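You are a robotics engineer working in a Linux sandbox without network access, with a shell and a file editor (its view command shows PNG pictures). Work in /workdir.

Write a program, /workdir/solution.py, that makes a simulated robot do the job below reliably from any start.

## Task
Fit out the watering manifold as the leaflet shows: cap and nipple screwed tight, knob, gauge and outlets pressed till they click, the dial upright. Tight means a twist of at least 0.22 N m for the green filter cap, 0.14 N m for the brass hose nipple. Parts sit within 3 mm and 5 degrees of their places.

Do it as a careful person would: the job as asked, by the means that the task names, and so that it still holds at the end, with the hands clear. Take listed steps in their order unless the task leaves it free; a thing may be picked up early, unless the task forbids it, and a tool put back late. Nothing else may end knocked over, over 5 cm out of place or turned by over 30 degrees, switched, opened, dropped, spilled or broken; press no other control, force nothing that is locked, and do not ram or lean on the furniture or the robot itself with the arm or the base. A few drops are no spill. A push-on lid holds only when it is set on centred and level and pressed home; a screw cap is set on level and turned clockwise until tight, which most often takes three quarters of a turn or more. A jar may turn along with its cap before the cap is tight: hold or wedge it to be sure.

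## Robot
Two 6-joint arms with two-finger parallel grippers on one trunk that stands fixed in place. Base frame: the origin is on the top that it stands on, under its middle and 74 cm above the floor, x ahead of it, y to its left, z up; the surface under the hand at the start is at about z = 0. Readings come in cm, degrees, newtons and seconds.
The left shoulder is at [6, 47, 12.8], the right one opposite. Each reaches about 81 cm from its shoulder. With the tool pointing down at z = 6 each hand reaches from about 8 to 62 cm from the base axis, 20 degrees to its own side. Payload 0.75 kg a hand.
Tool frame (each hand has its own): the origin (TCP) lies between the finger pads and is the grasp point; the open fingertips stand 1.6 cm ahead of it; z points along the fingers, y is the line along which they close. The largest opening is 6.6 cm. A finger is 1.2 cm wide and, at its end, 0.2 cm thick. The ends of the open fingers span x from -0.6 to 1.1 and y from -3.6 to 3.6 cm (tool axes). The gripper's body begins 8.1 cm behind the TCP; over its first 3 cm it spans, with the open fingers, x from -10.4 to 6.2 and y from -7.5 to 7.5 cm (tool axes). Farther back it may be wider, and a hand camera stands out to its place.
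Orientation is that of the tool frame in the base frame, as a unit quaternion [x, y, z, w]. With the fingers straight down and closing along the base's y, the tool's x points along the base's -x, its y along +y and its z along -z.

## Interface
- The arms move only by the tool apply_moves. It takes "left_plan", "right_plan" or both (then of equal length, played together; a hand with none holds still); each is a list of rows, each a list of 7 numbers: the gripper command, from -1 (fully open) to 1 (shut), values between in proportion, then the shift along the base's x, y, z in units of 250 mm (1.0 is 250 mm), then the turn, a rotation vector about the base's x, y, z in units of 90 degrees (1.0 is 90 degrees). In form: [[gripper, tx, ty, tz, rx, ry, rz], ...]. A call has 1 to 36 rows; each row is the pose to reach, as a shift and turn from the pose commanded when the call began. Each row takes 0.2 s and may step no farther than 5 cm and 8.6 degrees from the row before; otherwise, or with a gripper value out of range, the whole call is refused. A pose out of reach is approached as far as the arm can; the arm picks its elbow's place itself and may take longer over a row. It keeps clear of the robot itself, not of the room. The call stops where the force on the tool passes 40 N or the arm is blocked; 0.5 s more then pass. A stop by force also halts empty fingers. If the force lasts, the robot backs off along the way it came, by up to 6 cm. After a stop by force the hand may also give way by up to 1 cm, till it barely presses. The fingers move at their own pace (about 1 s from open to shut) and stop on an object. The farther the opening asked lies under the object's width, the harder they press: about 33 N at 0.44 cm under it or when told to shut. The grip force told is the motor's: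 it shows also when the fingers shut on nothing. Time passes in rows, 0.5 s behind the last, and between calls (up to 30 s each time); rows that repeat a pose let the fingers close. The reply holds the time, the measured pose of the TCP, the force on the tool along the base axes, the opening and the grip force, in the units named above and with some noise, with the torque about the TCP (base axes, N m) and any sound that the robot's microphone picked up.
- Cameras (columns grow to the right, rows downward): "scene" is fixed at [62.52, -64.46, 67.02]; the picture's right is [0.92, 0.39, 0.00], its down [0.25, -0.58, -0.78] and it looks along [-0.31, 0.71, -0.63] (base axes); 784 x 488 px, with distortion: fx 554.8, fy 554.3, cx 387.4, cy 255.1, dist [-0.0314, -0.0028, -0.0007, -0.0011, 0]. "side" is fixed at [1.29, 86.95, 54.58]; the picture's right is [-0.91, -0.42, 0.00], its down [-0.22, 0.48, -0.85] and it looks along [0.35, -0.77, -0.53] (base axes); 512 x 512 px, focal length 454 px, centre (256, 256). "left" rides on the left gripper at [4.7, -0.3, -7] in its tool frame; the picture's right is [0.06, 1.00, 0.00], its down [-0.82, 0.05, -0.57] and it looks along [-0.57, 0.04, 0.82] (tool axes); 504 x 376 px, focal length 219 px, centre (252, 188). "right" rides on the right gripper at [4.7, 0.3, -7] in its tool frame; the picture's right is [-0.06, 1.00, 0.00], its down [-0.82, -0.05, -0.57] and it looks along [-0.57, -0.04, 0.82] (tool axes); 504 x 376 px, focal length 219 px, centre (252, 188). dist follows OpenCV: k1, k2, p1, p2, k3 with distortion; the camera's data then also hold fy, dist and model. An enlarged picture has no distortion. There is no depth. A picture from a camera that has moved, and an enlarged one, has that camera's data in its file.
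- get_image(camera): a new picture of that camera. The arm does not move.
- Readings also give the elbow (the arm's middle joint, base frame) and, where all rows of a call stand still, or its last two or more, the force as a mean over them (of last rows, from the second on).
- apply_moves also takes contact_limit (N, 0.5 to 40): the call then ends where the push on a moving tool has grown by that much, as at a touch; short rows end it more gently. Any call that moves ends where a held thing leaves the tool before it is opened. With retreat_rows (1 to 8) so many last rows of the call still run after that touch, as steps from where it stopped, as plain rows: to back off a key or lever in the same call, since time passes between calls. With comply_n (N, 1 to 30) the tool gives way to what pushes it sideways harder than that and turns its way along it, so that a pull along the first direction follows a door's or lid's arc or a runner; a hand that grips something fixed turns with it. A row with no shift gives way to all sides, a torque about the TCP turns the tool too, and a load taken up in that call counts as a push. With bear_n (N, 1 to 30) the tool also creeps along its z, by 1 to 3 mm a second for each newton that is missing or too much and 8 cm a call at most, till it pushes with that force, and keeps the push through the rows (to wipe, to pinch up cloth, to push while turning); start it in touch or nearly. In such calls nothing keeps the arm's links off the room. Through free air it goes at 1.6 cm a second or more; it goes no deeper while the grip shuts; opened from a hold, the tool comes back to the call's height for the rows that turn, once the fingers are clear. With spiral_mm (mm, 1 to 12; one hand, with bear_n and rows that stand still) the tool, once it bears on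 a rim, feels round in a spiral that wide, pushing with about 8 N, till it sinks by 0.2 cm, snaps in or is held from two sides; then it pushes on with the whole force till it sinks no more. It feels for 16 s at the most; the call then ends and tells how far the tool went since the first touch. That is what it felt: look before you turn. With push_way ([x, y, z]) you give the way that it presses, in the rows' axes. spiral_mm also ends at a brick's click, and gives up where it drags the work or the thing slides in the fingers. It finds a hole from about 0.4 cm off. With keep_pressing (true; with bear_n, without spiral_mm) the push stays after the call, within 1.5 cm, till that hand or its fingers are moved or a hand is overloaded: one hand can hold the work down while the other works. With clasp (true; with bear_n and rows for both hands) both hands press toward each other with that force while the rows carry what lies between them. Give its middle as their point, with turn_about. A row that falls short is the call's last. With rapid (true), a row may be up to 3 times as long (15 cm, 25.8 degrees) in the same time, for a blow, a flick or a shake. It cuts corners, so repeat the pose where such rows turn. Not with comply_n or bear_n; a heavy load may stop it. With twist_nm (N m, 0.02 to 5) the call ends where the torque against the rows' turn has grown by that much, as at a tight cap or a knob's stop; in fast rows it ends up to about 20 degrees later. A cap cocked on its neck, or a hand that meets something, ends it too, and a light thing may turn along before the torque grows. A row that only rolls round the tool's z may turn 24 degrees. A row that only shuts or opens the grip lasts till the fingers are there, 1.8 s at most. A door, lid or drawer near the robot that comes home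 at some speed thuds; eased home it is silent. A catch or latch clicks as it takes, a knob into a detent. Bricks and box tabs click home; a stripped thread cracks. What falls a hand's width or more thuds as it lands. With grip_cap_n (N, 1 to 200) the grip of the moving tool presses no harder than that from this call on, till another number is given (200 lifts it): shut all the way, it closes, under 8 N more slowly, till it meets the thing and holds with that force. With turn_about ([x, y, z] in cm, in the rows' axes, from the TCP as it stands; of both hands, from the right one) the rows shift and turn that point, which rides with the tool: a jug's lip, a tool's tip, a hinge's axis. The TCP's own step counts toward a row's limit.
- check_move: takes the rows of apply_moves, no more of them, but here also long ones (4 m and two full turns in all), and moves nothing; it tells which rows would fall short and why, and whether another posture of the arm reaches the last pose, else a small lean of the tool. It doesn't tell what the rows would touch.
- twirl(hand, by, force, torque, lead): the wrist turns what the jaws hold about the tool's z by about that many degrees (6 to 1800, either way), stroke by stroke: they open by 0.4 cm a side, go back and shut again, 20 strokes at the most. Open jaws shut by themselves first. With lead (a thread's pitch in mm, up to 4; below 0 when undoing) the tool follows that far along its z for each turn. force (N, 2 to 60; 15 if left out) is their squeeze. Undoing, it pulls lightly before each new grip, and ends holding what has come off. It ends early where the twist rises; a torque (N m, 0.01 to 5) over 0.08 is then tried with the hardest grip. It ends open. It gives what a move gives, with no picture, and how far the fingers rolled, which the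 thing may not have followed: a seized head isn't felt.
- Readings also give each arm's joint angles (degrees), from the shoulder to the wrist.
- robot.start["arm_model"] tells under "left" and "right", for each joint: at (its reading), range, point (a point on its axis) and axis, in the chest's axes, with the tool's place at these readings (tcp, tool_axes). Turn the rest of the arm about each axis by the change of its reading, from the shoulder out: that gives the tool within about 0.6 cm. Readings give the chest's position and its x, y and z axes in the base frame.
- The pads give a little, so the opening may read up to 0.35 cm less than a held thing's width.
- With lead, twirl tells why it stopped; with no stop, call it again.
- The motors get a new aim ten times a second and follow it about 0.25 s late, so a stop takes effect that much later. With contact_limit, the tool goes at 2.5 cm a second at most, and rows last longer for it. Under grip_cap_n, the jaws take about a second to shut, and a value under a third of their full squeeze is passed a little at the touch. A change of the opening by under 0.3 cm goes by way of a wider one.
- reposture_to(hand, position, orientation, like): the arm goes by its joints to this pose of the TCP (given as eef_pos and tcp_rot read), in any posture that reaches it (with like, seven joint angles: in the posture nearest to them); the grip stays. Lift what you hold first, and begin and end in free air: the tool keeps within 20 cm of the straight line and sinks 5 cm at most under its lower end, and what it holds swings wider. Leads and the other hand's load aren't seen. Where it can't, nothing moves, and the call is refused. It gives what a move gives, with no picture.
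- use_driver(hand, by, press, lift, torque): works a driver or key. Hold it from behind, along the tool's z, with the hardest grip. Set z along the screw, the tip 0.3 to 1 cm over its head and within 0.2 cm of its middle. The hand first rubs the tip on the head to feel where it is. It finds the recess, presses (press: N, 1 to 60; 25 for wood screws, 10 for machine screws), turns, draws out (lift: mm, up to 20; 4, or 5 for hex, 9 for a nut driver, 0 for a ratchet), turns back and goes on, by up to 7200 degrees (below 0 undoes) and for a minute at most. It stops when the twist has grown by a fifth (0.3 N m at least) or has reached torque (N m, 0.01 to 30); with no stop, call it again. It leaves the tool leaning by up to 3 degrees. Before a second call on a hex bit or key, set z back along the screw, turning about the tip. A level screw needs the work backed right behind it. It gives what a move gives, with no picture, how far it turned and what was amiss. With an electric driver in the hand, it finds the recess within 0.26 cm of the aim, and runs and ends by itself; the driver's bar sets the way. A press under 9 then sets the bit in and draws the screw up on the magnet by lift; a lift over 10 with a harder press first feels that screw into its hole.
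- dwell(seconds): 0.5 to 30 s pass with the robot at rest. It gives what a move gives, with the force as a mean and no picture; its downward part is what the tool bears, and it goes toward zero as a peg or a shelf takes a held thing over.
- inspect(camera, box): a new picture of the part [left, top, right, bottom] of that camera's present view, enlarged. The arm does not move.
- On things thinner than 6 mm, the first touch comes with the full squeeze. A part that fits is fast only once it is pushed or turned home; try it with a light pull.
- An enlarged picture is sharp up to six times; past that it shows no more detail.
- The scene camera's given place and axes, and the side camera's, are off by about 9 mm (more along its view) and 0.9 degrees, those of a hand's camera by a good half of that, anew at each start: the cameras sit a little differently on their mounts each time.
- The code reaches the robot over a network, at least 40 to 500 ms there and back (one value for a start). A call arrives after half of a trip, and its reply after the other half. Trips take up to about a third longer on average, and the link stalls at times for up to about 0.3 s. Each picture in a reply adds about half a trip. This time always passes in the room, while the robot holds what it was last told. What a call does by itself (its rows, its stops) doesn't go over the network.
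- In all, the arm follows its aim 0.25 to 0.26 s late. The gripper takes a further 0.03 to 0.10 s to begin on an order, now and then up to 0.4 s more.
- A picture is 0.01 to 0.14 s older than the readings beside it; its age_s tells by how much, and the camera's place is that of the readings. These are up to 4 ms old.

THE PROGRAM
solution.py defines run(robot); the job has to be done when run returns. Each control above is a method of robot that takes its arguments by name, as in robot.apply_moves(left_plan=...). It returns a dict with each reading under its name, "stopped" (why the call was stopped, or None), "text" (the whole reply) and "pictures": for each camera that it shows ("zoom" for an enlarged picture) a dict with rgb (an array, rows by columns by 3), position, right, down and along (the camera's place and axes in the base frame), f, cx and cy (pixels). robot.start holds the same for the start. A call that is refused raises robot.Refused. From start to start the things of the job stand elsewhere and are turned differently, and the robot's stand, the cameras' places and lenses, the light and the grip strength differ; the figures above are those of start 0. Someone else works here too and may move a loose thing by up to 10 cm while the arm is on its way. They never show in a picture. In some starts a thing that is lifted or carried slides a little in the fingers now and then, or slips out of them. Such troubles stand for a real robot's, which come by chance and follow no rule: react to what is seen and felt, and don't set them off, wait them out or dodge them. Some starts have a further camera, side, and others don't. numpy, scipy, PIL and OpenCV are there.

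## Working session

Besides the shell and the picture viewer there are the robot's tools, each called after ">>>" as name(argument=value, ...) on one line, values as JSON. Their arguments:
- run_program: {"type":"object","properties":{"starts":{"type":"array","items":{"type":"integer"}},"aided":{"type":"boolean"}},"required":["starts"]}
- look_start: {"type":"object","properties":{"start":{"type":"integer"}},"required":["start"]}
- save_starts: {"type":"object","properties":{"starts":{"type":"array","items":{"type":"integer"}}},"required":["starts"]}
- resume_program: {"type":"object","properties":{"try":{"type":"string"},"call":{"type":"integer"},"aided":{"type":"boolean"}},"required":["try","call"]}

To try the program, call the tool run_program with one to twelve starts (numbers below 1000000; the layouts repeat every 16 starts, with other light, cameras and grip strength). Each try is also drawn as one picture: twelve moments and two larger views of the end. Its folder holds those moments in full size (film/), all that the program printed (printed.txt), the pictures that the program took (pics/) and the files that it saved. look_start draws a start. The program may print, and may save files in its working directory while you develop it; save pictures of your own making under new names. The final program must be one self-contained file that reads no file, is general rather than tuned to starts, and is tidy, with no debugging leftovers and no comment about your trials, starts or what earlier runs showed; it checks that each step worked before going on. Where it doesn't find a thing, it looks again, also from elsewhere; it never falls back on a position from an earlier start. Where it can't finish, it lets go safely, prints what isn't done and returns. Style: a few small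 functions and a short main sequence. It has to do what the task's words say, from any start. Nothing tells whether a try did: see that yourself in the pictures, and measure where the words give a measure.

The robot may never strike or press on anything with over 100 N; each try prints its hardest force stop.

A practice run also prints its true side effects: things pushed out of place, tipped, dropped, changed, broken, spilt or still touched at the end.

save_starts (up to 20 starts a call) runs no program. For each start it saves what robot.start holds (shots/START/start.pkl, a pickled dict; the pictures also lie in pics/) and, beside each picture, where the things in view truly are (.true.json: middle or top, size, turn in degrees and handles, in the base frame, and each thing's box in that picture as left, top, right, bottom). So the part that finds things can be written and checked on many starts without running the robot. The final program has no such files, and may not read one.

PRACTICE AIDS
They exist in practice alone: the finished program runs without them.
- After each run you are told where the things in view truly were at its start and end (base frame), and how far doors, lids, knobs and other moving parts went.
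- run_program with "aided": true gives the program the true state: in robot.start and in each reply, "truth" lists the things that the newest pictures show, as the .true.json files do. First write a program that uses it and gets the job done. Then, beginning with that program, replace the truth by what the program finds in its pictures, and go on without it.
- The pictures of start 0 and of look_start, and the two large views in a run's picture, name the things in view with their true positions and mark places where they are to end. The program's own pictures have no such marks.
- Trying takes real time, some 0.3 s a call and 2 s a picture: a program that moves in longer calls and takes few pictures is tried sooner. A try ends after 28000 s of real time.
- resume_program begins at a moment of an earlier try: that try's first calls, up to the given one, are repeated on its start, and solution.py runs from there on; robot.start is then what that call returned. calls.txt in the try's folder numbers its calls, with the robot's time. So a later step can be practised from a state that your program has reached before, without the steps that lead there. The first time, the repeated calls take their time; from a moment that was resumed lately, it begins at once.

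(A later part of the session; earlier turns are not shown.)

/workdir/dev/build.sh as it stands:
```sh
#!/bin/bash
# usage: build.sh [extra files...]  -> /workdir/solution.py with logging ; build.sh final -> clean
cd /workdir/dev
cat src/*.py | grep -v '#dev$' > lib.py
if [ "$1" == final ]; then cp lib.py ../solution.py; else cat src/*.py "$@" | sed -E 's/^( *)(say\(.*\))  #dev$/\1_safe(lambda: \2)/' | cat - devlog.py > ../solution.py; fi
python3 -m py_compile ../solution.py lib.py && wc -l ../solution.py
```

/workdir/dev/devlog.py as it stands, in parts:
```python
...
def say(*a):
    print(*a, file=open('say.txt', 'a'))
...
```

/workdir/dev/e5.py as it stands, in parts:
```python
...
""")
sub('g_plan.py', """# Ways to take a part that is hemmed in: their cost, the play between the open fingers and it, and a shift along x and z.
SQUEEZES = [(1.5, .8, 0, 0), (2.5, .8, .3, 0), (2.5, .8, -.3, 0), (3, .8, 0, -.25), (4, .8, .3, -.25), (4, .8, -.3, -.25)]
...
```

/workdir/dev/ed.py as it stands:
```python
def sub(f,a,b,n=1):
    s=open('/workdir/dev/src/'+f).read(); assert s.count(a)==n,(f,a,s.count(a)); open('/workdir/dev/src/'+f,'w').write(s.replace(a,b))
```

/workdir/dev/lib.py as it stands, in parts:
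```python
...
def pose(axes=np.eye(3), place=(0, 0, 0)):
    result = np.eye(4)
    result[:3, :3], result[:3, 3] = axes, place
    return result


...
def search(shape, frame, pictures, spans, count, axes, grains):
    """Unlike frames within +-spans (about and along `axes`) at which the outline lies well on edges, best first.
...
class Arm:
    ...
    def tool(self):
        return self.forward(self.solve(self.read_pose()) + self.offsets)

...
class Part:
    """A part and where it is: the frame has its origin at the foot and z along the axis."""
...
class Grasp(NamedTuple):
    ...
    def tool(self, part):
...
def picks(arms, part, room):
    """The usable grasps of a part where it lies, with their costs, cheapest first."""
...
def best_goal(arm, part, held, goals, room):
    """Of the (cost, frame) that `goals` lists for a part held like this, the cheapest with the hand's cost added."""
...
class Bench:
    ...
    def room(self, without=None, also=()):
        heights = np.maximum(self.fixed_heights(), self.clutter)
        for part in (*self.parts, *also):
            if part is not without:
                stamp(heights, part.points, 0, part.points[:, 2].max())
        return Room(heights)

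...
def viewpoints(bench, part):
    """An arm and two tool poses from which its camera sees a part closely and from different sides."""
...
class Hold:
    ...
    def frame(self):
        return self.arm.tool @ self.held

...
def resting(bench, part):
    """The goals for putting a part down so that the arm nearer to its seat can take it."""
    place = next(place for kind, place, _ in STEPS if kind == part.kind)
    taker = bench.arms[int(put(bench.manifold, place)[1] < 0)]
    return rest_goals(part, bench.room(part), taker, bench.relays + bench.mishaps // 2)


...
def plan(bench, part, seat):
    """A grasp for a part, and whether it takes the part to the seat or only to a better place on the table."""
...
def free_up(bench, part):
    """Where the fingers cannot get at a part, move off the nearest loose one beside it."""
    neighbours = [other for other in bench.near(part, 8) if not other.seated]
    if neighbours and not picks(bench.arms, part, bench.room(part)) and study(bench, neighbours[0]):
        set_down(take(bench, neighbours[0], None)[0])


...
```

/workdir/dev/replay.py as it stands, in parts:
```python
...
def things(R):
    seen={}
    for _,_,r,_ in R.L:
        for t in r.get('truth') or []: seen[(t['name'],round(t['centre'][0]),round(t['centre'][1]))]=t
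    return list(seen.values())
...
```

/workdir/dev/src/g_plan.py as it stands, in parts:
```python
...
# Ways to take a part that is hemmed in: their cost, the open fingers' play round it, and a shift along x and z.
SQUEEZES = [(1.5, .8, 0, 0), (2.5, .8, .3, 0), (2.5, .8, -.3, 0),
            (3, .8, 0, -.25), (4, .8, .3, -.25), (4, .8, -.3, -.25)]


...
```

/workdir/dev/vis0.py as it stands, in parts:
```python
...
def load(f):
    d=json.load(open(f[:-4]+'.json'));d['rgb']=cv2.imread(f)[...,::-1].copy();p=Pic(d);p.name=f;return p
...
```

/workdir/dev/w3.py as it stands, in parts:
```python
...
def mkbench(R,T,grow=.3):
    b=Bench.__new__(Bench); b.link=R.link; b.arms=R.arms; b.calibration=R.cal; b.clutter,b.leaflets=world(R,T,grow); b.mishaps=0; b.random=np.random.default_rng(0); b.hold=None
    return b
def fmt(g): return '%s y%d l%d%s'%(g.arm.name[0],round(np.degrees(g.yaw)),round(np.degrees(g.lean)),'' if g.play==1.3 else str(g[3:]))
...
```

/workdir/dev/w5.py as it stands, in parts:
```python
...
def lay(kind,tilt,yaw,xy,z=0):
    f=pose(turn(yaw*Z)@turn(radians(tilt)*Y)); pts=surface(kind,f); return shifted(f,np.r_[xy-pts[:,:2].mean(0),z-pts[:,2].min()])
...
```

```bash
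cd /workdir/dev; bash build.sh final; cat > w7.py <<'EOF'
from w5 import *
import lib
d=[s for s in SURVEYS if int(s[-2:])%16==14][0]
R=Run(d); T=things(R); b=mkbench(R,T); b.relays=0; b.mishaps=1; b.mistaken=[]
scr=Part('screen',lay('screen',90,radians(88),np.array([24.6,12.6]))); cap=Part('cap',pose(place=(20.9,13.1,0)))
b.parts=[scr,cap,Part('nipple',pose(place=(20.4,22.9,0)))]
print('grasps before',len(picks(b.arms,scr,b.room(scr))))
def take2(bench,part,seat):
    g,direct=plan(bench,part,seat); print('take',part.kind,fmt(g),direct); return (g,part),direct
def down2(h):
    g,p=h; p.frame=best_goal(g.arm,p,inv(g.tool(p))@p.frame,resting(b,p),b.room(p))[1]; print('down',p.frame[:3,3])
lib.study=lambda *a:True; lib.take=take2; lib.set_down=down2
lib.free_up(b,scr)
print('grasps after',len(picks(b.arms,scr,b.room(scr))))
print(len(viewpoints(b,scr)))
EOF
python3 w7.py; python3 unused.py; md5sum ../solution.py; cp ../solution.py final_a.py; cp -r src src_031
```

```text
1704 ../solution.py
grasps before 0
take cap l y345 l0 False
down [17.  4.  0.]
grasps after 0
3
long search 29
long fit 38
undefined []
0513ca040dfe3f5d36fce47cc72bafa9  ../solution.py
```

```bash
cd /workdir/dev; python3 - <<'EOF'
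from ed import sub
sub('g_plan.py', """SQUEEZES = [(1.5, .8, 0, 0), (2.5, .8, .3, 0), (2.5, .8, -.3, 0),
            (3, .8, 0, -.25), (4, .8, .3, -.25), (4, .8, -.3, -.25)]
""", """SQUEEZES = [(1.5, .8, 0, 0), (2.5, .8, .3, 0), (2.5, .8, -.3, 0),
            (3, .8, 0, -.25), (4, .8, .3, -.25), (4, .8, -.3, -.25), (8, .8, 0, -.62)]
""")
EOF
bash build.sh final; python3 w7.py; for i in 0 1; do python3 w3.py 3 $i 2 > ../tmp/w3_$i.txt 2>&1 & done; wait; cat ../tmp/w3_0.txt ../tmp/w3_1.txt | cut -c1-330
```

```text
1704 ../solution.py
grasps before 1
grasps after 1
3
0 dripper 4.4+0.4 l y0 l20 43
Traceback (most recent call last):
  File "/workdir/dev/w3.py", line 36, in <module>
    g,direct=plan(b,p,seat); rm=b.room(p)
             ~~~~^^^^^^^^^^
  File "/workdir/dev/lib.py", line 1582, in plan
    detour, other = best_grasp(part, grasps, resting(bench, part), room)
                                             ~~~~~~~^^^^^^^^^^^^^
  File "/workdir/dev/lib.py", line 1441, in resting
    return rest_goals(part, bench.room(part), taker, bench.relays + bench.mishaps // 2)
                                                     ^^^^^^^^^^^^
AttributeError: 'Bench' object has no attribute 'relays'
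1  22
Traceback (most recent call last):
  File "/workdir/dev/w3.py", line 36, in <module>
    g,direct=plan(b,p,seat); rm=b.room(p)
             ~~~~^^^^^^^^^^
  File "/workdir/dev/lib.py", line 1582, in plan
    detour, other = best_grasp(part, grasps, resting(bench, part), room)
                                             ~~~~~~~^^^^^^^^^^^^^
  File "/workdir/dev/lib.py", line 1441, in resting
    return rest_goals(part, bench.room(part), taker, bench.relays + bench.mishaps // 2)
                                                     ^^^^^^^^^^^^
AttributeError: 'Bench' object has no attribute 'relays'
```

```bash
cd /workdir/dev; bash build.sh final; python3 unused.py; awk 'length > 120' ../solution.py | wc -l; cp ../solution.py final_a.py; rm -rf src_031; cp -r src src_031; md5sum ../solution.py; df -h /workdir | tail -1
```

```text
1704 ../solution.py
long search 29
long fit 38
undefined []
0
6d8498ac95d717e17f65d16ee0578bb2  ../solution.py
/dev/vda        252G  5.1G   77G   7% /
```

>>> run_program(starts=[96,97,98,99,100,101,102,103])

```text
start 96: the program ran to its end; ended at 993 s after 550 calls; force stops 0; side effects: none; picture: runs/031_start96/film.png
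truly, at the start (base frame, cm): yellow filter screen middle [55.2, 41.6, 2.9], turned 117.0 degrees; orange seal ring middle [46.7, 6.3, 0.3], turned -47.0 degrees; green filter cap middle [49.6, 22.1, 2.0], turned -143.0 degrees; brass hose nipple middle [45.3, 30.2, 2.1], turned -180.0 degrees; black tap knob middle [25.1, 47.2, 1.7], turned -12.0 degrees; pressure gauge middle [22.3, 39.6, 2.0], turned 48.0 degrees; white blanking plug middle [24.5, 6.8, 1.5], turned 36.0 degrees; white blanking plug middle [49.8, -1.1, 1.5], turned -78.0 degrees; red dripper middle [33.2, 14.9, 2.9], turned -123.0 degrees; red dripper middle [29.1, -35.0, 2.1], turned -47.0 degrees; red dripper middle [17.1, -5.9, 2.1], turned -129.0 degrees; blue mister middle [37.2, -25.4, 4.2], turned -92.0 degrees; blue mister middle [42.6, -20.1, 4.2], turned -92.0 degrees; blue mister middle [42.4, -25.7, 4.2], turned -92.0 degrees; outlet block middle [34.7, -22.5, 0.9], turned -92.0 degrees; fitting block middle [41.5, 39.5, 0.9], turned -90.0 degrees
truly, at the end (base frame, cm): yellow filter screen middle [36.5, 15.4, 5.9], turned 102.0 degrees; orange seal ring middle [36.4, 15.4, 5.5], turned -137.0 degrees; green filter cap middle [36.5, 15.4, 7.7], turned -67.0 degrees; brass hose nipple middle [36.5, 26.2, 6.7], turned 90.0 degrees; black tap knob middle [36.5, 21.2, 5.9], turned -86.0 degrees; pressure gauge middle [36.5, 9.4, 6.2], turned -90.0 degrees; white blanking plug middle [39.5, 0.6, 5.7], turned 20.0 degrees; white blanking plug middle [33.5, -3.6, 5.7], turned -109.0 degrees; red dripper middle [33.5, 4.8, 6.3], turned -92.0 degrees; red dripper middle [33.5, 0.6, 6.3], turned 27.0 degrees; red dripper middle [33.5, -7.8, 6.3], turned -68.0 degrees; blue mister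 middle [39.5, 4.8, 7.8], turned -47.0 degrees; blue mister middle [39.5, -7.8, 7.8], turned -36.0 degrees; blue mister middle [39.5, -3.6, 7.8], turned -95.0 degrees; eye nut middle [26.5, -48.5, 1.8], turned 0.0 degrees; dark slat middle [33.0, -45.5, 0.8], turned -92.0 degrees
The manifold is fitted out.

start 97: the program ran to its end; ended at 1089 s after 550 calls; force stops 0; side effects: none; picture: runs/031_start97/film.png
truly, at the start (base frame, cm): yellow filter screen middle [18.5, 14.7, 2.9], turned -159.0 degrees; orange seal ring middle [49.7, 12.4, 0.3], turned 99.0 degrees; green filter cap middle [32.3, 19.2, 2.8], turned -173.0 degrees; brass hose nipple middle [23.9, 34.1, 2.1], turned 64.0 degrees; black tap knob middle [50.6, 5.2, 1.7], turned -145.0 degrees; pressure gauge middle [55.6, 30.6, 2.0], turned -37.0 degrees; white blanking plug middle [20.8, -10.0, 1.5], turned -124.0 degrees; white blanking plug middle [45.4, 6.3, 1.5], turned 133.0 degrees; red dripper middle [36.0, -8.4, 2.9], turned -32.0 degrees; red dripper middle [26.3, -18.3, 2.1], turned 23.0 degrees; red dripper middle [23.3, -5.4, 2.1], turned -4.0 degrees; blue mister middle [40.5, -32.0, 4.2], turned -89.0 degrees; blue mister middle [45.6, -26.3, 4.2], turned -89.0 degrees; blue mister middle [45.7, -31.9, 4.2], turned -89.0 degrees; outlet block middle [37.9, -29.2, 0.9], turned -89.0 degrees; fitting block middle [41.5, 34.5, 0.9], turned -90.0 degrees
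truly, at the end (base frame, cm): yellow filter screen middle [36.5, 10.3, 5.9], turned -159.0 degrees; orange seal ring middle [36.6, 10.4, 5.5], turned -122.0 degrees; green filter cap middle [36.5, 10.4, 7.7], turned 84.0 degrees; brass hose nipple middle [36.5, 21.2, 6.7], turned 64.0 degrees; black tap knob middle [36.5, 16.2, 5.9], turned 169.0 degrees; pressure gauge middle [36.5, 4.4, 6.2], turned -89.0 degrees; white blanking plug middle [33.5, -8.6, 5.7], turned -151.0 degrees; white blanking plug middle [39.5, -4.4, 5.7], turned -168.0 degrees; red dripper middle [33.5, -0.2, 6.3], turned 14.0 degrees; red dripper middle [33.5, -4.4, 6.3], turned 84.0 degrees; red dripper middle [33.5, -12.8, 6.3], turned 56.0 degrees; blue mister middle [39.5, -0.2, 7.8], turned -73.0 degrees; blue mister middle [39.5, -8.6, 7.8], turned -89.0 degrees; blue mister middle [39.5, -12.8, 7.8], turned -30.0 degrees; eye nut middle [26.5, -46.5, 1.8], turned 0.0 degrees; eye nut middle [26.5, -53.5, 1.8], turned 0.0 degrees
The manifold is fitted out.

start 98: the program ran to its end; ended at 1088 s after 600 calls; force stops 0; side effects: none; picture: runs/031_start98/film.png
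truly, at the start (base frame, cm): yellow filter screen middle [46.7, 23.5, 2.9], turned -52.0 degrees; orange seal ring middle [31.3, 54.3, 0.3], turned 131.0 degrees; green filter cap middle [21.2, 18.5, 2.0], turned 9.0 degrees; brass hose nipple middle [40.8, 30.4, 2.3], turned -29.0 degrees; black tap knob middle [58.8, 43.9, 1.7], turned -81.0 degrees; pressure gauge middle [44.9, 13.7, 2.0], turned 19.0 degrees; white blanking plug middle [24.6, -7.2, 1.5], turned 123.0 degrees; white blanking plug middle [22.4, -1.2, 1.5], turned -33.0 degrees; red dripper middle [47.5, -1.2, 2.1], turned 32.0 degrees; red dripper middle [14.2, -5.2, 2.1], turned 145.0 degrees; red dripper middle [24.0, -13.0, 2.1], turned -163.0 degrees; blue mister middle [41.0, -25.8, 4.2], turned -88.0 degrees; blue mister middle [46.0, -20.1, 4.2], turned -88.0 degrees; blue mister middle [46.2, -25.7, 4.2], turned -88.0 degrees; outlet block middle [38.3, -23.1, 0.9], turned -88.0 degrees; fitting block middle [39.2, 38.0, 0.9], turned -89.0 degrees
truly, at the end (base frame, cm): yellow filter screen middle [36.5, 15.4, 5.9], turned -54.0 degrees; orange seal ring middle [36.4, 15.4, 5.5], turned 61.0 degrees; green filter cap middle [36.5, 15.4, 7.7], turned 2.0 degrees; brass hose nipple middle [36.5, 26.2, 6.7], turned 93.0 degrees; black tap knob middle [36.5, 21.2, 5.9], turned -155.0 degrees; pressure gauge middle [36.5, 9.4, 6.2], turned -91.0 degrees; white blanking plug middle [39.5, 0.6, 5.7], turned 138.0 degrees; white blanking plug middle [33.5, -3.6, 5.7], turned -33.0 degrees; red dripper middle [33.5, 4.8, 6.3], turned 18.0 degrees; red dripper middle [33.5, -7.8, 6.3], turned -155.0 degrees; red dripper middle [33.5, 0.6, 6.3], turned -102.0 degrees; blue mister middle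 [39.5, 4.8, 7.8], turned -42.0 degrees; blue mister middle [39.5, -3.6, 7.8], turned -89.0 degrees; blue mister middle [39.5, -7.8, 7.8], turned -15.0 degrees; eye nut middle [26.5, -48.5, 1.8], turned 0.0 degrees; dark slat middle [33.0, -45.5, 0.8], turned -92.0 degrees
The manifold is fitted out.

start 99: the program ran to its end; ended at 1092 s after 570 calls; force stops 0; side effects: none; picture: runs/031_start99/film.png
truly, at the start (base frame, cm): yellow filter screen middle [20.6, -5.7, 2.9], turned 82.0 degrees; orange seal ring middle [22.5, 35.8, 0.3], turned -98.0 degrees; green filter cap middle [13.3, 21.9, 2.0], turned -56.0 degrees; brass hose nipple middle [44.0, -6.8, 2.1], turned 97.0 degrees; black tap knob middle [35.1, 1.2, 2.5], turned 22.0 degrees; pressure gauge middle [51.3, 43.9, 2.0], turned 161.0 degrees; white blanking plug middle [21.6, -1.6, 1.5], turned -23.0 degrees; white blanking plug middle [16.9, -32.2, 1.5], turned 11.0 degrees; red dripper middle [30.5, -23.6, 2.1], turned -61.0 degrees; red dripper middle [12.3, -23.7, 2.1], turned -147.0 degrees; red dripper middle [13.1, 0.1, 2.1], turned -132.0 degrees; blue mister middle [42.4, -36.8, 4.2], turned -69.0 degrees; blue mister middle [45.3, -29.7, 4.2], turned -69.0 degrees; blue mister middle [47.2, -35.0, 4.2], turned -69.0 degrees; outlet block middle [38.9, -35.1, 0.9], turned -69.0 degrees; dark slat middle [33.2, -55.1, 0.8], turned -89.0 degrees
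truly, at the end (base frame, cm): yellow filter screen middle [31.4, 5.5, 5.9], turned 80.0 degrees; orange seal ring middle [31.4, 5.4, 5.4], turned -97.0 degrees; green filter cap middle [31.5, 5.4, 7.7], turned -69.0 degrees; brass hose nipple middle [31.5, 16.2, 6.7], turned 113.0 degrees; black tap knob middle [31.5, 11.2, 5.9], turned 128.0 degrees; pressure gauge middle [31.5, -0.6, 6.2], turned -91.0 degrees; white blanking plug middle [34.5, -9.4, 5.7], turned -22.0 degrees; white blanking plug middle [28.5, -13.6, 5.7], turned 12.0 degrees; red dripper middle [28.5, -5.2, 6.3], turned -61.0 degrees; red dripper middle [28.5, -17.8, 6.3], turned -101.0 degrees; red dripper middle [28.5, -9.4, 6.3], turned -56.0 degrees; blue mister middle [34.5, -5.2, 7.8], turned -69.0 degrees; blue mister middle [34.5, -13.6, 7.8], turned -71.0 degrees; blue mister middle [34.5, -17.8, 7.8], turned -10.0 degrees; dark slat middle [33.2, -55.1, 0.8], turned -89.0 degrees; dark slat middle [28.0, -55.5, 0.8], turned -92.0 degrees
The manifold is fitted out.

start 100: the program ran to its end; ended at 1158 s after 566 calls; force stops 0; side effects: none; picture: runs/031_start100/film.png
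truly, at the start (base frame, cm): yellow filter screen middle [60.7, 25.4, 2.9], turned 29.0 degrees; orange seal ring middle [12.9, 4.5, 0.3], turned 12.0 degrees; green filter cap middle [19.8, 19.8, 2.0], turned 113.0 degrees; brass hose nipple middle [18.2, 40.9, 2.1], turned 5.0 degrees; black tap knob middle [32.4, 12.1, 2.5], turned -33.0 degrees; pressure gauge middle [49.7, 4.0, 2.0], turned -41.0 degrees; white blanking plug middle [41.1, -39.7, 1.5], turned 123.0 degrees; white blanking plug middle [23.9, 4.3, 1.5], turned 65.0 degrees; red dripper middle [53.7, -34.4, 2.1], turned -22.0 degrees; red dripper middle [12.0, -28.2, 2.1], turned 166.0 degrees; red dripper middle [24.4, -1.5, 2.1], turned 25.0 degrees; blue mister middle [38.2, -28.2, 4.2], turned -116.0 degrees; blue mister middle [45.3, -25.5, 4.2], turned -116.0 degrees; blue mister middle [42.9, -30.5, 4.2], turned -116.0 degrees; outlet block middle [37.1, -24.6, 0.9], turned -116.0 degrees; fitting block middle [41.5, 34.5, 0.9], turned -90.0 degrees
truly, at the end (base frame, cm): yellow filter screen middle [36.5, 10.4, 5.9], turned 53.0 degrees; orange seal ring middle [36.4, 10.4, 5.5], turned 11.0 degrees; green filter cap middle [36.5, 10.4, 7.7], turned 102.0 degrees; brass hose nipple middle [36.5, 21.2, 6.7], turned 33.0 degrees; black tap knob middle [36.5, 16.2, 5.9], turned -108.0 degrees; pressure gauge middle [36.5, 4.4, 6.2], turned -91.0 degrees; white blanking plug middle [39.5, -4.4, 5.7], turned 125.0 degrees; white blanking plug middle [33.5, -8.6, 5.7], turned 41.0 degrees; red dripper middle [33.5, -4.4, 6.3], turned 54.0 degrees; red dripper middle [33.5, -12.8, 6.3], turned -151.0 degrees; red dripper middle [33.5, -0.2, 6.3], turned 56.0 degrees; blue mister middle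 [39.5, -0.2, 7.8], turned -127.0 degrees; blue mister middle [39.5, -12.8, 7.8], turned -58.0 degrees; blue mister middle [39.5, -8.6, 7.8], turned -117.0 degrees; eye nut middle [26.5, -46.5, 1.8], turned 0.0 degrees; eye nut middle [26.5, -53.5, 1.8], turned 0.0 degrees
The manifold is fitted out.

start 101: the program ran to its end; ended at 1240 s after 626 calls; force stops 0; side effects: none; picture: runs/031_start101/film.png
truly, at the start (base frame, cm): yellow filter screen middle [45.9, 17.3, 2.9], turned -140.0 degrees; orange seal ring middle [23.8, 22.4, 0.3], turned 10.0 degrees; green filter cap middle [47.9, 41.1, 2.8], turned -163.0 degrees; brass hose nipple middle [53.9, 46.7, 2.1], turned -97.0 degrees; black tap knob middle [17.6, 34.0, 1.7], turned -16.0 degrees; pressure gauge middle [21.3, 10.5, 2.0], turned -75.0 degrees; white blanking plug middle [24.0, 2.3, 1.5], turned -98.0 degrees; white blanking plug middle [50.9, -1.4, 1.5], turned -38.0 degrees; red dripper middle [23.0, -1.9, 2.1], turned 25.0 degrees; red dripper middle [36.2, -8.6, 2.1], turned -147.0 degrees; red dripper middle [50.9, -25.5, 2.1], turned -146.0 degrees; blue mister middle [40.1, -18.8, 4.2], turned -90.0 degrees; blue mister middle [45.3, -13.2, 4.2], turned -90.0 degrees; blue mister middle [45.3, -18.8, 4.2], turned -90.0 degrees; outlet block middle [37.5, -16.0, 0.9], turned -90.0 degrees; manifold leaflet middle [64.4, 14.0, 13.3], turned -90.0 degrees
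truly, at the end (base frame, cm): yellow filter screen middle [36.5, 20.4, 5.9], turned -140.0 degrees; orange seal ring middle [36.4, 20.3, 5.5], turned 9.0 degrees; green filter cap middle [36.5, 20.4, 7.7], turned 35.0 degrees; brass hose nipple middle [36.5, 31.2, 6.7], turned -97.0 degrees; black tap knob middle [36.5, 26.2, 5.9], turned 74.0 degrees; pressure gauge middle [36.5, 14.4, 6.2], turned -91.0 degrees; white blanking plug middle [39.5, 5.6, 5.7], turned -159.0 degrees; white blanking plug middle [33.5, 1.4, 5.7], turned -68.0 degrees; red dripper middle [33.5, 5.6, 6.3], turned 100.0 degrees; red dripper middle [33.5, 9.8, 6.3], turned -88.0 degrees; red dripper middle [33.5, -2.8, 6.3], turned -85.0 degrees; blue mister middle [39.5, 9.8, 7.8], turned -30.0 degrees; blue mister middle [39.5, 1.4, 7.8], turned -89.0 degrees; blue mister middle [39.5, -2.8, 7.8], turned -16.0 degrees; eye nut middle [26.5, -43.5, 1.8], turned 0.0 degrees; slat basket floor middle [36.5, -60.0, 4.9], turned -90.0 degrees
cap: the cap had been moved
The manifold is fitted out.

start 102: the program ran to its end; ended at 1261 s after 550 calls; force stops 0; side effects: none; picture: runs/031_start102/film.png
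truly, at the start (base frame, cm): yellow filter screen middle [29.1, -17.1, 2.9], turned -103.0 degrees; orange seal ring middle [22.2, 11.8, 0.3], turned 26.0 degrees; green filter cap middle [41.0, 8.8, 2.8], turned -69.0 degrees; brass hose nipple middle [17.8, 27.4, 2.1], turned 81.0 degrees; black tap knob middle [25.8, 33.4, 1.7], turned 6.0 degrees; pressure gauge middle [49.9, 4.1, 2.0], turned -129.0 degrees; white blanking plug middle [47.2, -6.8, 1.5], turned 132.0 degrees; white blanking plug middle [17.6, -17.7, 1.5], turned -30.0 degrees; red dripper middle [27.5, -1.6, 2.1], turned -176.0 degrees; red dripper middle [58.1, -26.7, 2.1], turned 81.0 degrees; red dripper middle [42.3, -25.3, 2.1], turned -26.0 degrees; blue mister middle [36.4, -36.7, 4.2], turned -93.0 degrees; blue mister middle [41.9, -31.4, 4.2], turned -93.0 degrees; blue mister middle [41.6, -37.0, 4.2], turned -93.0 degrees; outlet block middle [33.9, -33.8, 0.9], turned -93.0 degrees; eye nut middle [26.5, -51.5, 1.8], turned 0.0 degrees
truly, at the end (base frame, cm): yellow filter screen middle [36.5, 5.4, 5.9], turned -88.0 degrees; orange seal ring middle [36.5, 5.3, 5.5], turned 25.0 degrees; green filter cap middle [36.5, 5.4, 7.7], turned -64.0 degrees; brass hose nipple middle [36.5, 16.2, 6.7], turned 82.0 degrees; black tap knob middle [36.5, 11.2, 5.9], turned -55.0 degrees; pressure gauge middle [36.5, -0.6, 6.2], turned -91.0 degrees; white blanking plug middle [39.5, -9.4, 5.7], turned 131.0 degrees; white blanking plug middle [33.5, -13.6, 5.7], turned -32.0 degrees; red dripper middle [33.5, -9.4, 6.3], turned -101.0 degrees; red dripper middle [33.5, -17.8, 6.3], turned 141.0 degrees; red dripper middle [33.5, -5.2, 6.3], turned 48.0 degrees; blue mister middle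 [39.5, -5.2, 7.8], turned -95.0 degrees; blue mister middle [39.5, -17.8, 7.8], turned -22.0 degrees; blue mister middle [39.5, -13.6, 7.8], turned -95.0 degrees; eye nut middle [26.5, -51.5, 1.8], turned 0.0 degrees; dark slat middle [33.0, -55.5, 0.8], turned -92.0 degrees
The manifold is fitted out.

start 103: the program ran to its end; ended at 1123 s after 619 calls; force stops 0; side effects: none; picture: runs/031_start103/film.png
truly, at the start (base frame, cm): yellow filter screen middle [44.2, 8.8, 2.9], turned 31.0 degrees; orange seal ring middle [15.5, 35.4, 0.3], turned -59.0 degrees; green filter cap middle [19.1, 16.1, 2.0], turned 9.0 degrees; brass hose nipple middle [50.3, -5.1, 2.1], turned 140.0 degrees; black tap knob middle [41.0, 19.2, 1.7], turned -109.0 degrees; pressure gauge middle [47.9, 34.9, 2.0], turned 157.0 degrees; white blanking plug middle [27.3, -7.2, 1.5], turned 98.0 degrees; white blanking plug middle [22.0, -19.6, 1.5], turned -156.0 degrees; red dripper middle [8.5, -25.7, 2.1], turned -128.0 degrees; red dripper middle [34.4, 0.8, 2.9], turned -88.0 degrees; red dripper middle [25.2, 2.0, 2.1], turned -158.0 degrees; blue mister middle [37.6, -38.2, 4.2], turned -95.0 degrees; blue mister middle [43.2, -33.0, 4.2], turned -95.0 degrees; blue mister middle [42.8, -38.6, 4.2], turned -95.0 degrees; outlet block middle [35.2, -35.2, 0.9], turned -95.0 degrees; eye nut middle [26.5, -51.5, 1.8], turned 0.0 degrees
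truly, at the end (base frame, cm): yellow filter screen middle [36.5, 5.4, 5.9], turned 34.0 degrees; orange seal ring middle [36.5, 5.5, 5.5], turned -14.0 degrees; green filter cap middle [36.5, 5.4, 7.7], turned -14.0 degrees; brass hose nipple middle [36.5, 16.2, 6.7], turned -176.0 degrees; black tap knob middle [36.5, 11.2, 5.9], turned -49.0 degrees; pressure gauge middle [36.5, -0.6, 6.2], turned -90.0 degrees; white blanking plug middle [39.5, -9.4, 5.7], turned 98.0 degrees; white blanking plug middle [33.5, -13.6, 5.7], turned -156.0 degrees; red dripper middle [33.5, -17.8, 6.3], turned -84.0 degrees; red dripper middle [33.5, -9.4, 6.3], turned 18.0 degrees; red dripper middle [33.5, -5.2, 6.3], turned -128.0 degrees; blue mister middle [39.5, -5.2, 7.8], turned -96.0 degrees; blue mister middle [39.5, -17.8, 7.8], turned -157.0 degrees; blue mister middle [39.5, -13.6, 7.8], turned -97.0 degrees; eye nut middle [26.5, -51.5, 1.8], turned 0.0 degrees; dark slat middle [33.0, -55.5, 0.8], turned -92.0 degrees
The manifold is fitted out.
```

View /workdir/runs/031_start101/film.png

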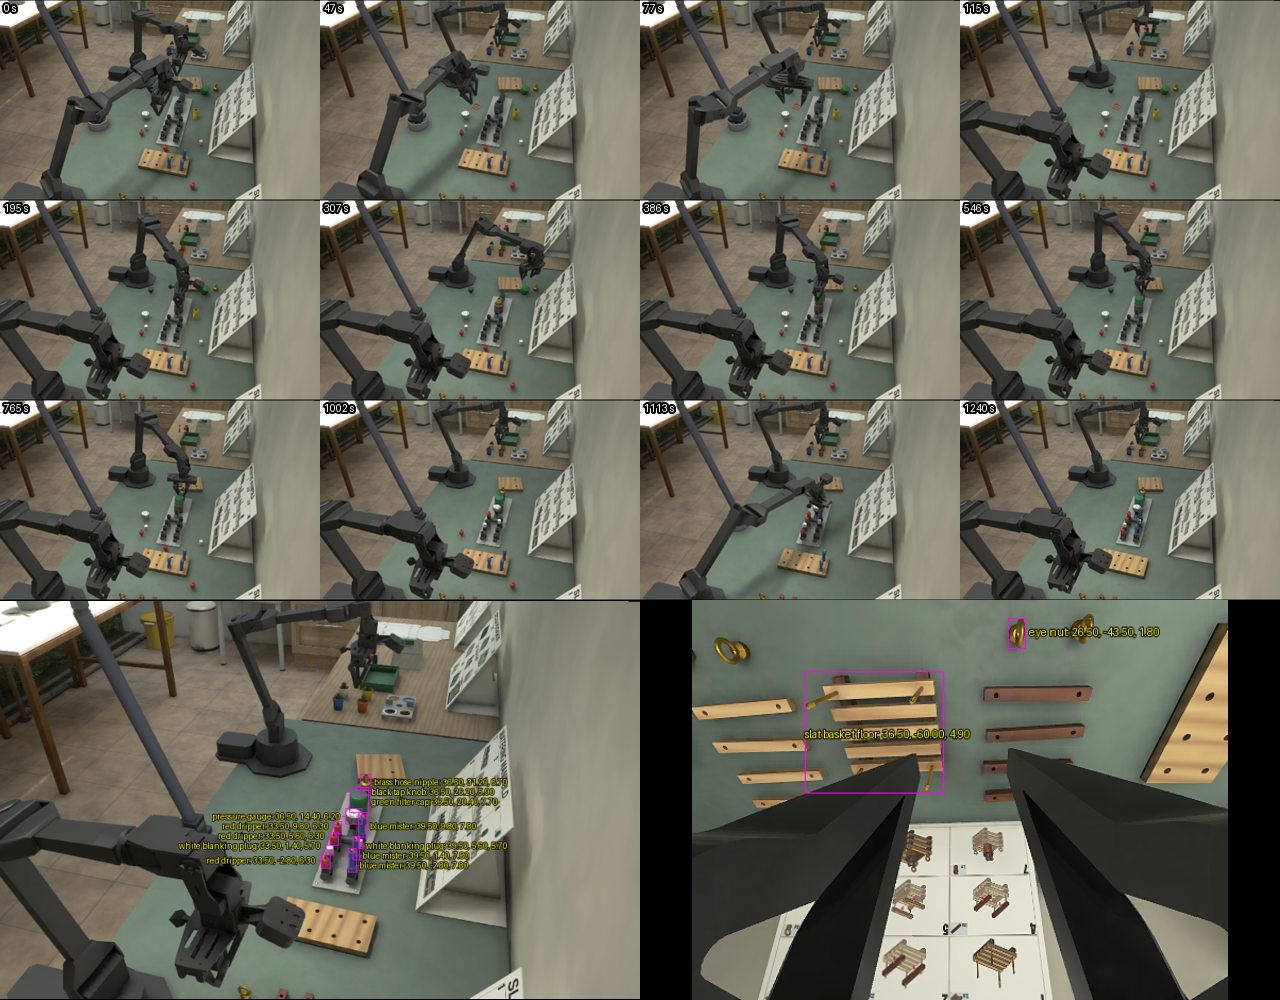

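```bash
cd /workdir/dev; cat > z7.py <<'EOF'
import pickle,numpy as np,glob,re
from scipy.spatial.transform import Rotation as R
for d in sorted(glob.glob('/workdir/runs/02[56]_*')):
    L=pickle.load(open(d+'/log.pkl','rb')); free=[];cw=[]
    for name,k,r,_ in L:
        if name!='apply_moves': continue
        a='left' if 'left_plan' in k else 'right'; P=np.array(k[a+'_plan'])
        z=R.from_quat(r[a+'_tcp_rot']).as_matrix()[:,2]; rot=P[-1,4:]*90
        if np.linalg.norm(rot)>20 and np.linalg.norm(P[-1,1:3])<1e-6 and abs(rot@z)>.99*np.linalg.norm(rot):
            t=-z@r[a+'_moment']
            if 'twist_nm' in k:
                if not r['stopped']: cw.append(t)
            else: free.append(t*np.sign(rot@z))
    tw=[np.array(re.search(r'\[(.*?)\]',l).group(1).split(),float) for l in open(d+'/say.txt') if 'twists' in l]
    print(d[-11:],'free n%d mean %.3f max %.2f'%(len(free),np.mean(free),np.max(free)),'| running thread mean %.3f max %.2f'%(np.mean(cw),np.max(cw)),'| proofs',[(t.max(),np.sort(t)[-3]) for t in tw])
EOF
python3 z7.py | sed 's/np.float64//g'
```

```text
025_start68 free n8 mean -0.010 max 0.02 | running thread mean 0.010 max 0.09 | proofs [((0.52), (0.29)), ((0.35), (0.33))]
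025_start73 free n8 mean -0.020 max 0.04 | running thread mean 0.043 max 0.08 | proofs [((0.48), (0.4)), ((0.32), (0.27))]
025_start74 free n8 mean -0.005 max 0.02 | running thread mean 0.037 max 0.05 | proofs [((0.6), (0.41)), ((0.46), (0.34))]
025_start76 free n8 mean -0.033 max -0.00 | running thread mean 0.043 max 0.10 | proofs [((0.51), (0.41)), ((0.48), (0.31))]
025_start78 free n8 mean 0.005 max 0.04 | running thread mean 0.062 max 0.09 | proofs [((0.55), (0.41)), ((0.4), (0.31))]
025_start79 free n8 mean -0.024 max 0.03 | running thread mean 0.042 max 0.07 | proofs [((0.51), (0.33)), ((0.36), (0.33))]
026_start80 free n8 mean -0.007 max 0.01 | running thread mean 0.038 max 0.07 | proofs [((0.5), (0.38)), ((0.41), (0.32))]
026_start82 free n8 mean -0.028 max 0.00 | running thread mean 0.049 max 0.11 | proofs [((0.73), (0.27)), ((0.32), (0.27))]
026_start83 free n8 mean -0.024 max 0.00 | running thread mean 0.019 max 0.08 | proofs [((0.76), (0.31)), ((0.44), (0.32))]
026_start85 free n8 mean -0.003 max 0.03 | running thread mean 0.045 max 0.09 | proofs [((0.54), (0.37)), ((0.48), (0.33))]
026_start89 free n7 mean -0.016 max 0.01 | running thread mean 0.056 max 0.09 | proofs [((0.55), (0.42)), ((0.47), (0.32))]
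026_start90 free n8 mean -0.013 max 0.02 | running thread mean 0.040 max 0.08 | proofs [((0.49), (0.41)), ((0.3), (0.26))]
026_start91 free n8 mean 0.007 max 0.03 | running thread mean 0.054 max 0.09 | proofs [((0.51), (0.41)), ((0.39), (0.31))]
026_start93 free n8 mean -0.017 max 0.03 | running thread mean 0.036 max 0.07 | proofs [((0.55), (0.46)), ((0.4), (0.34))]
```

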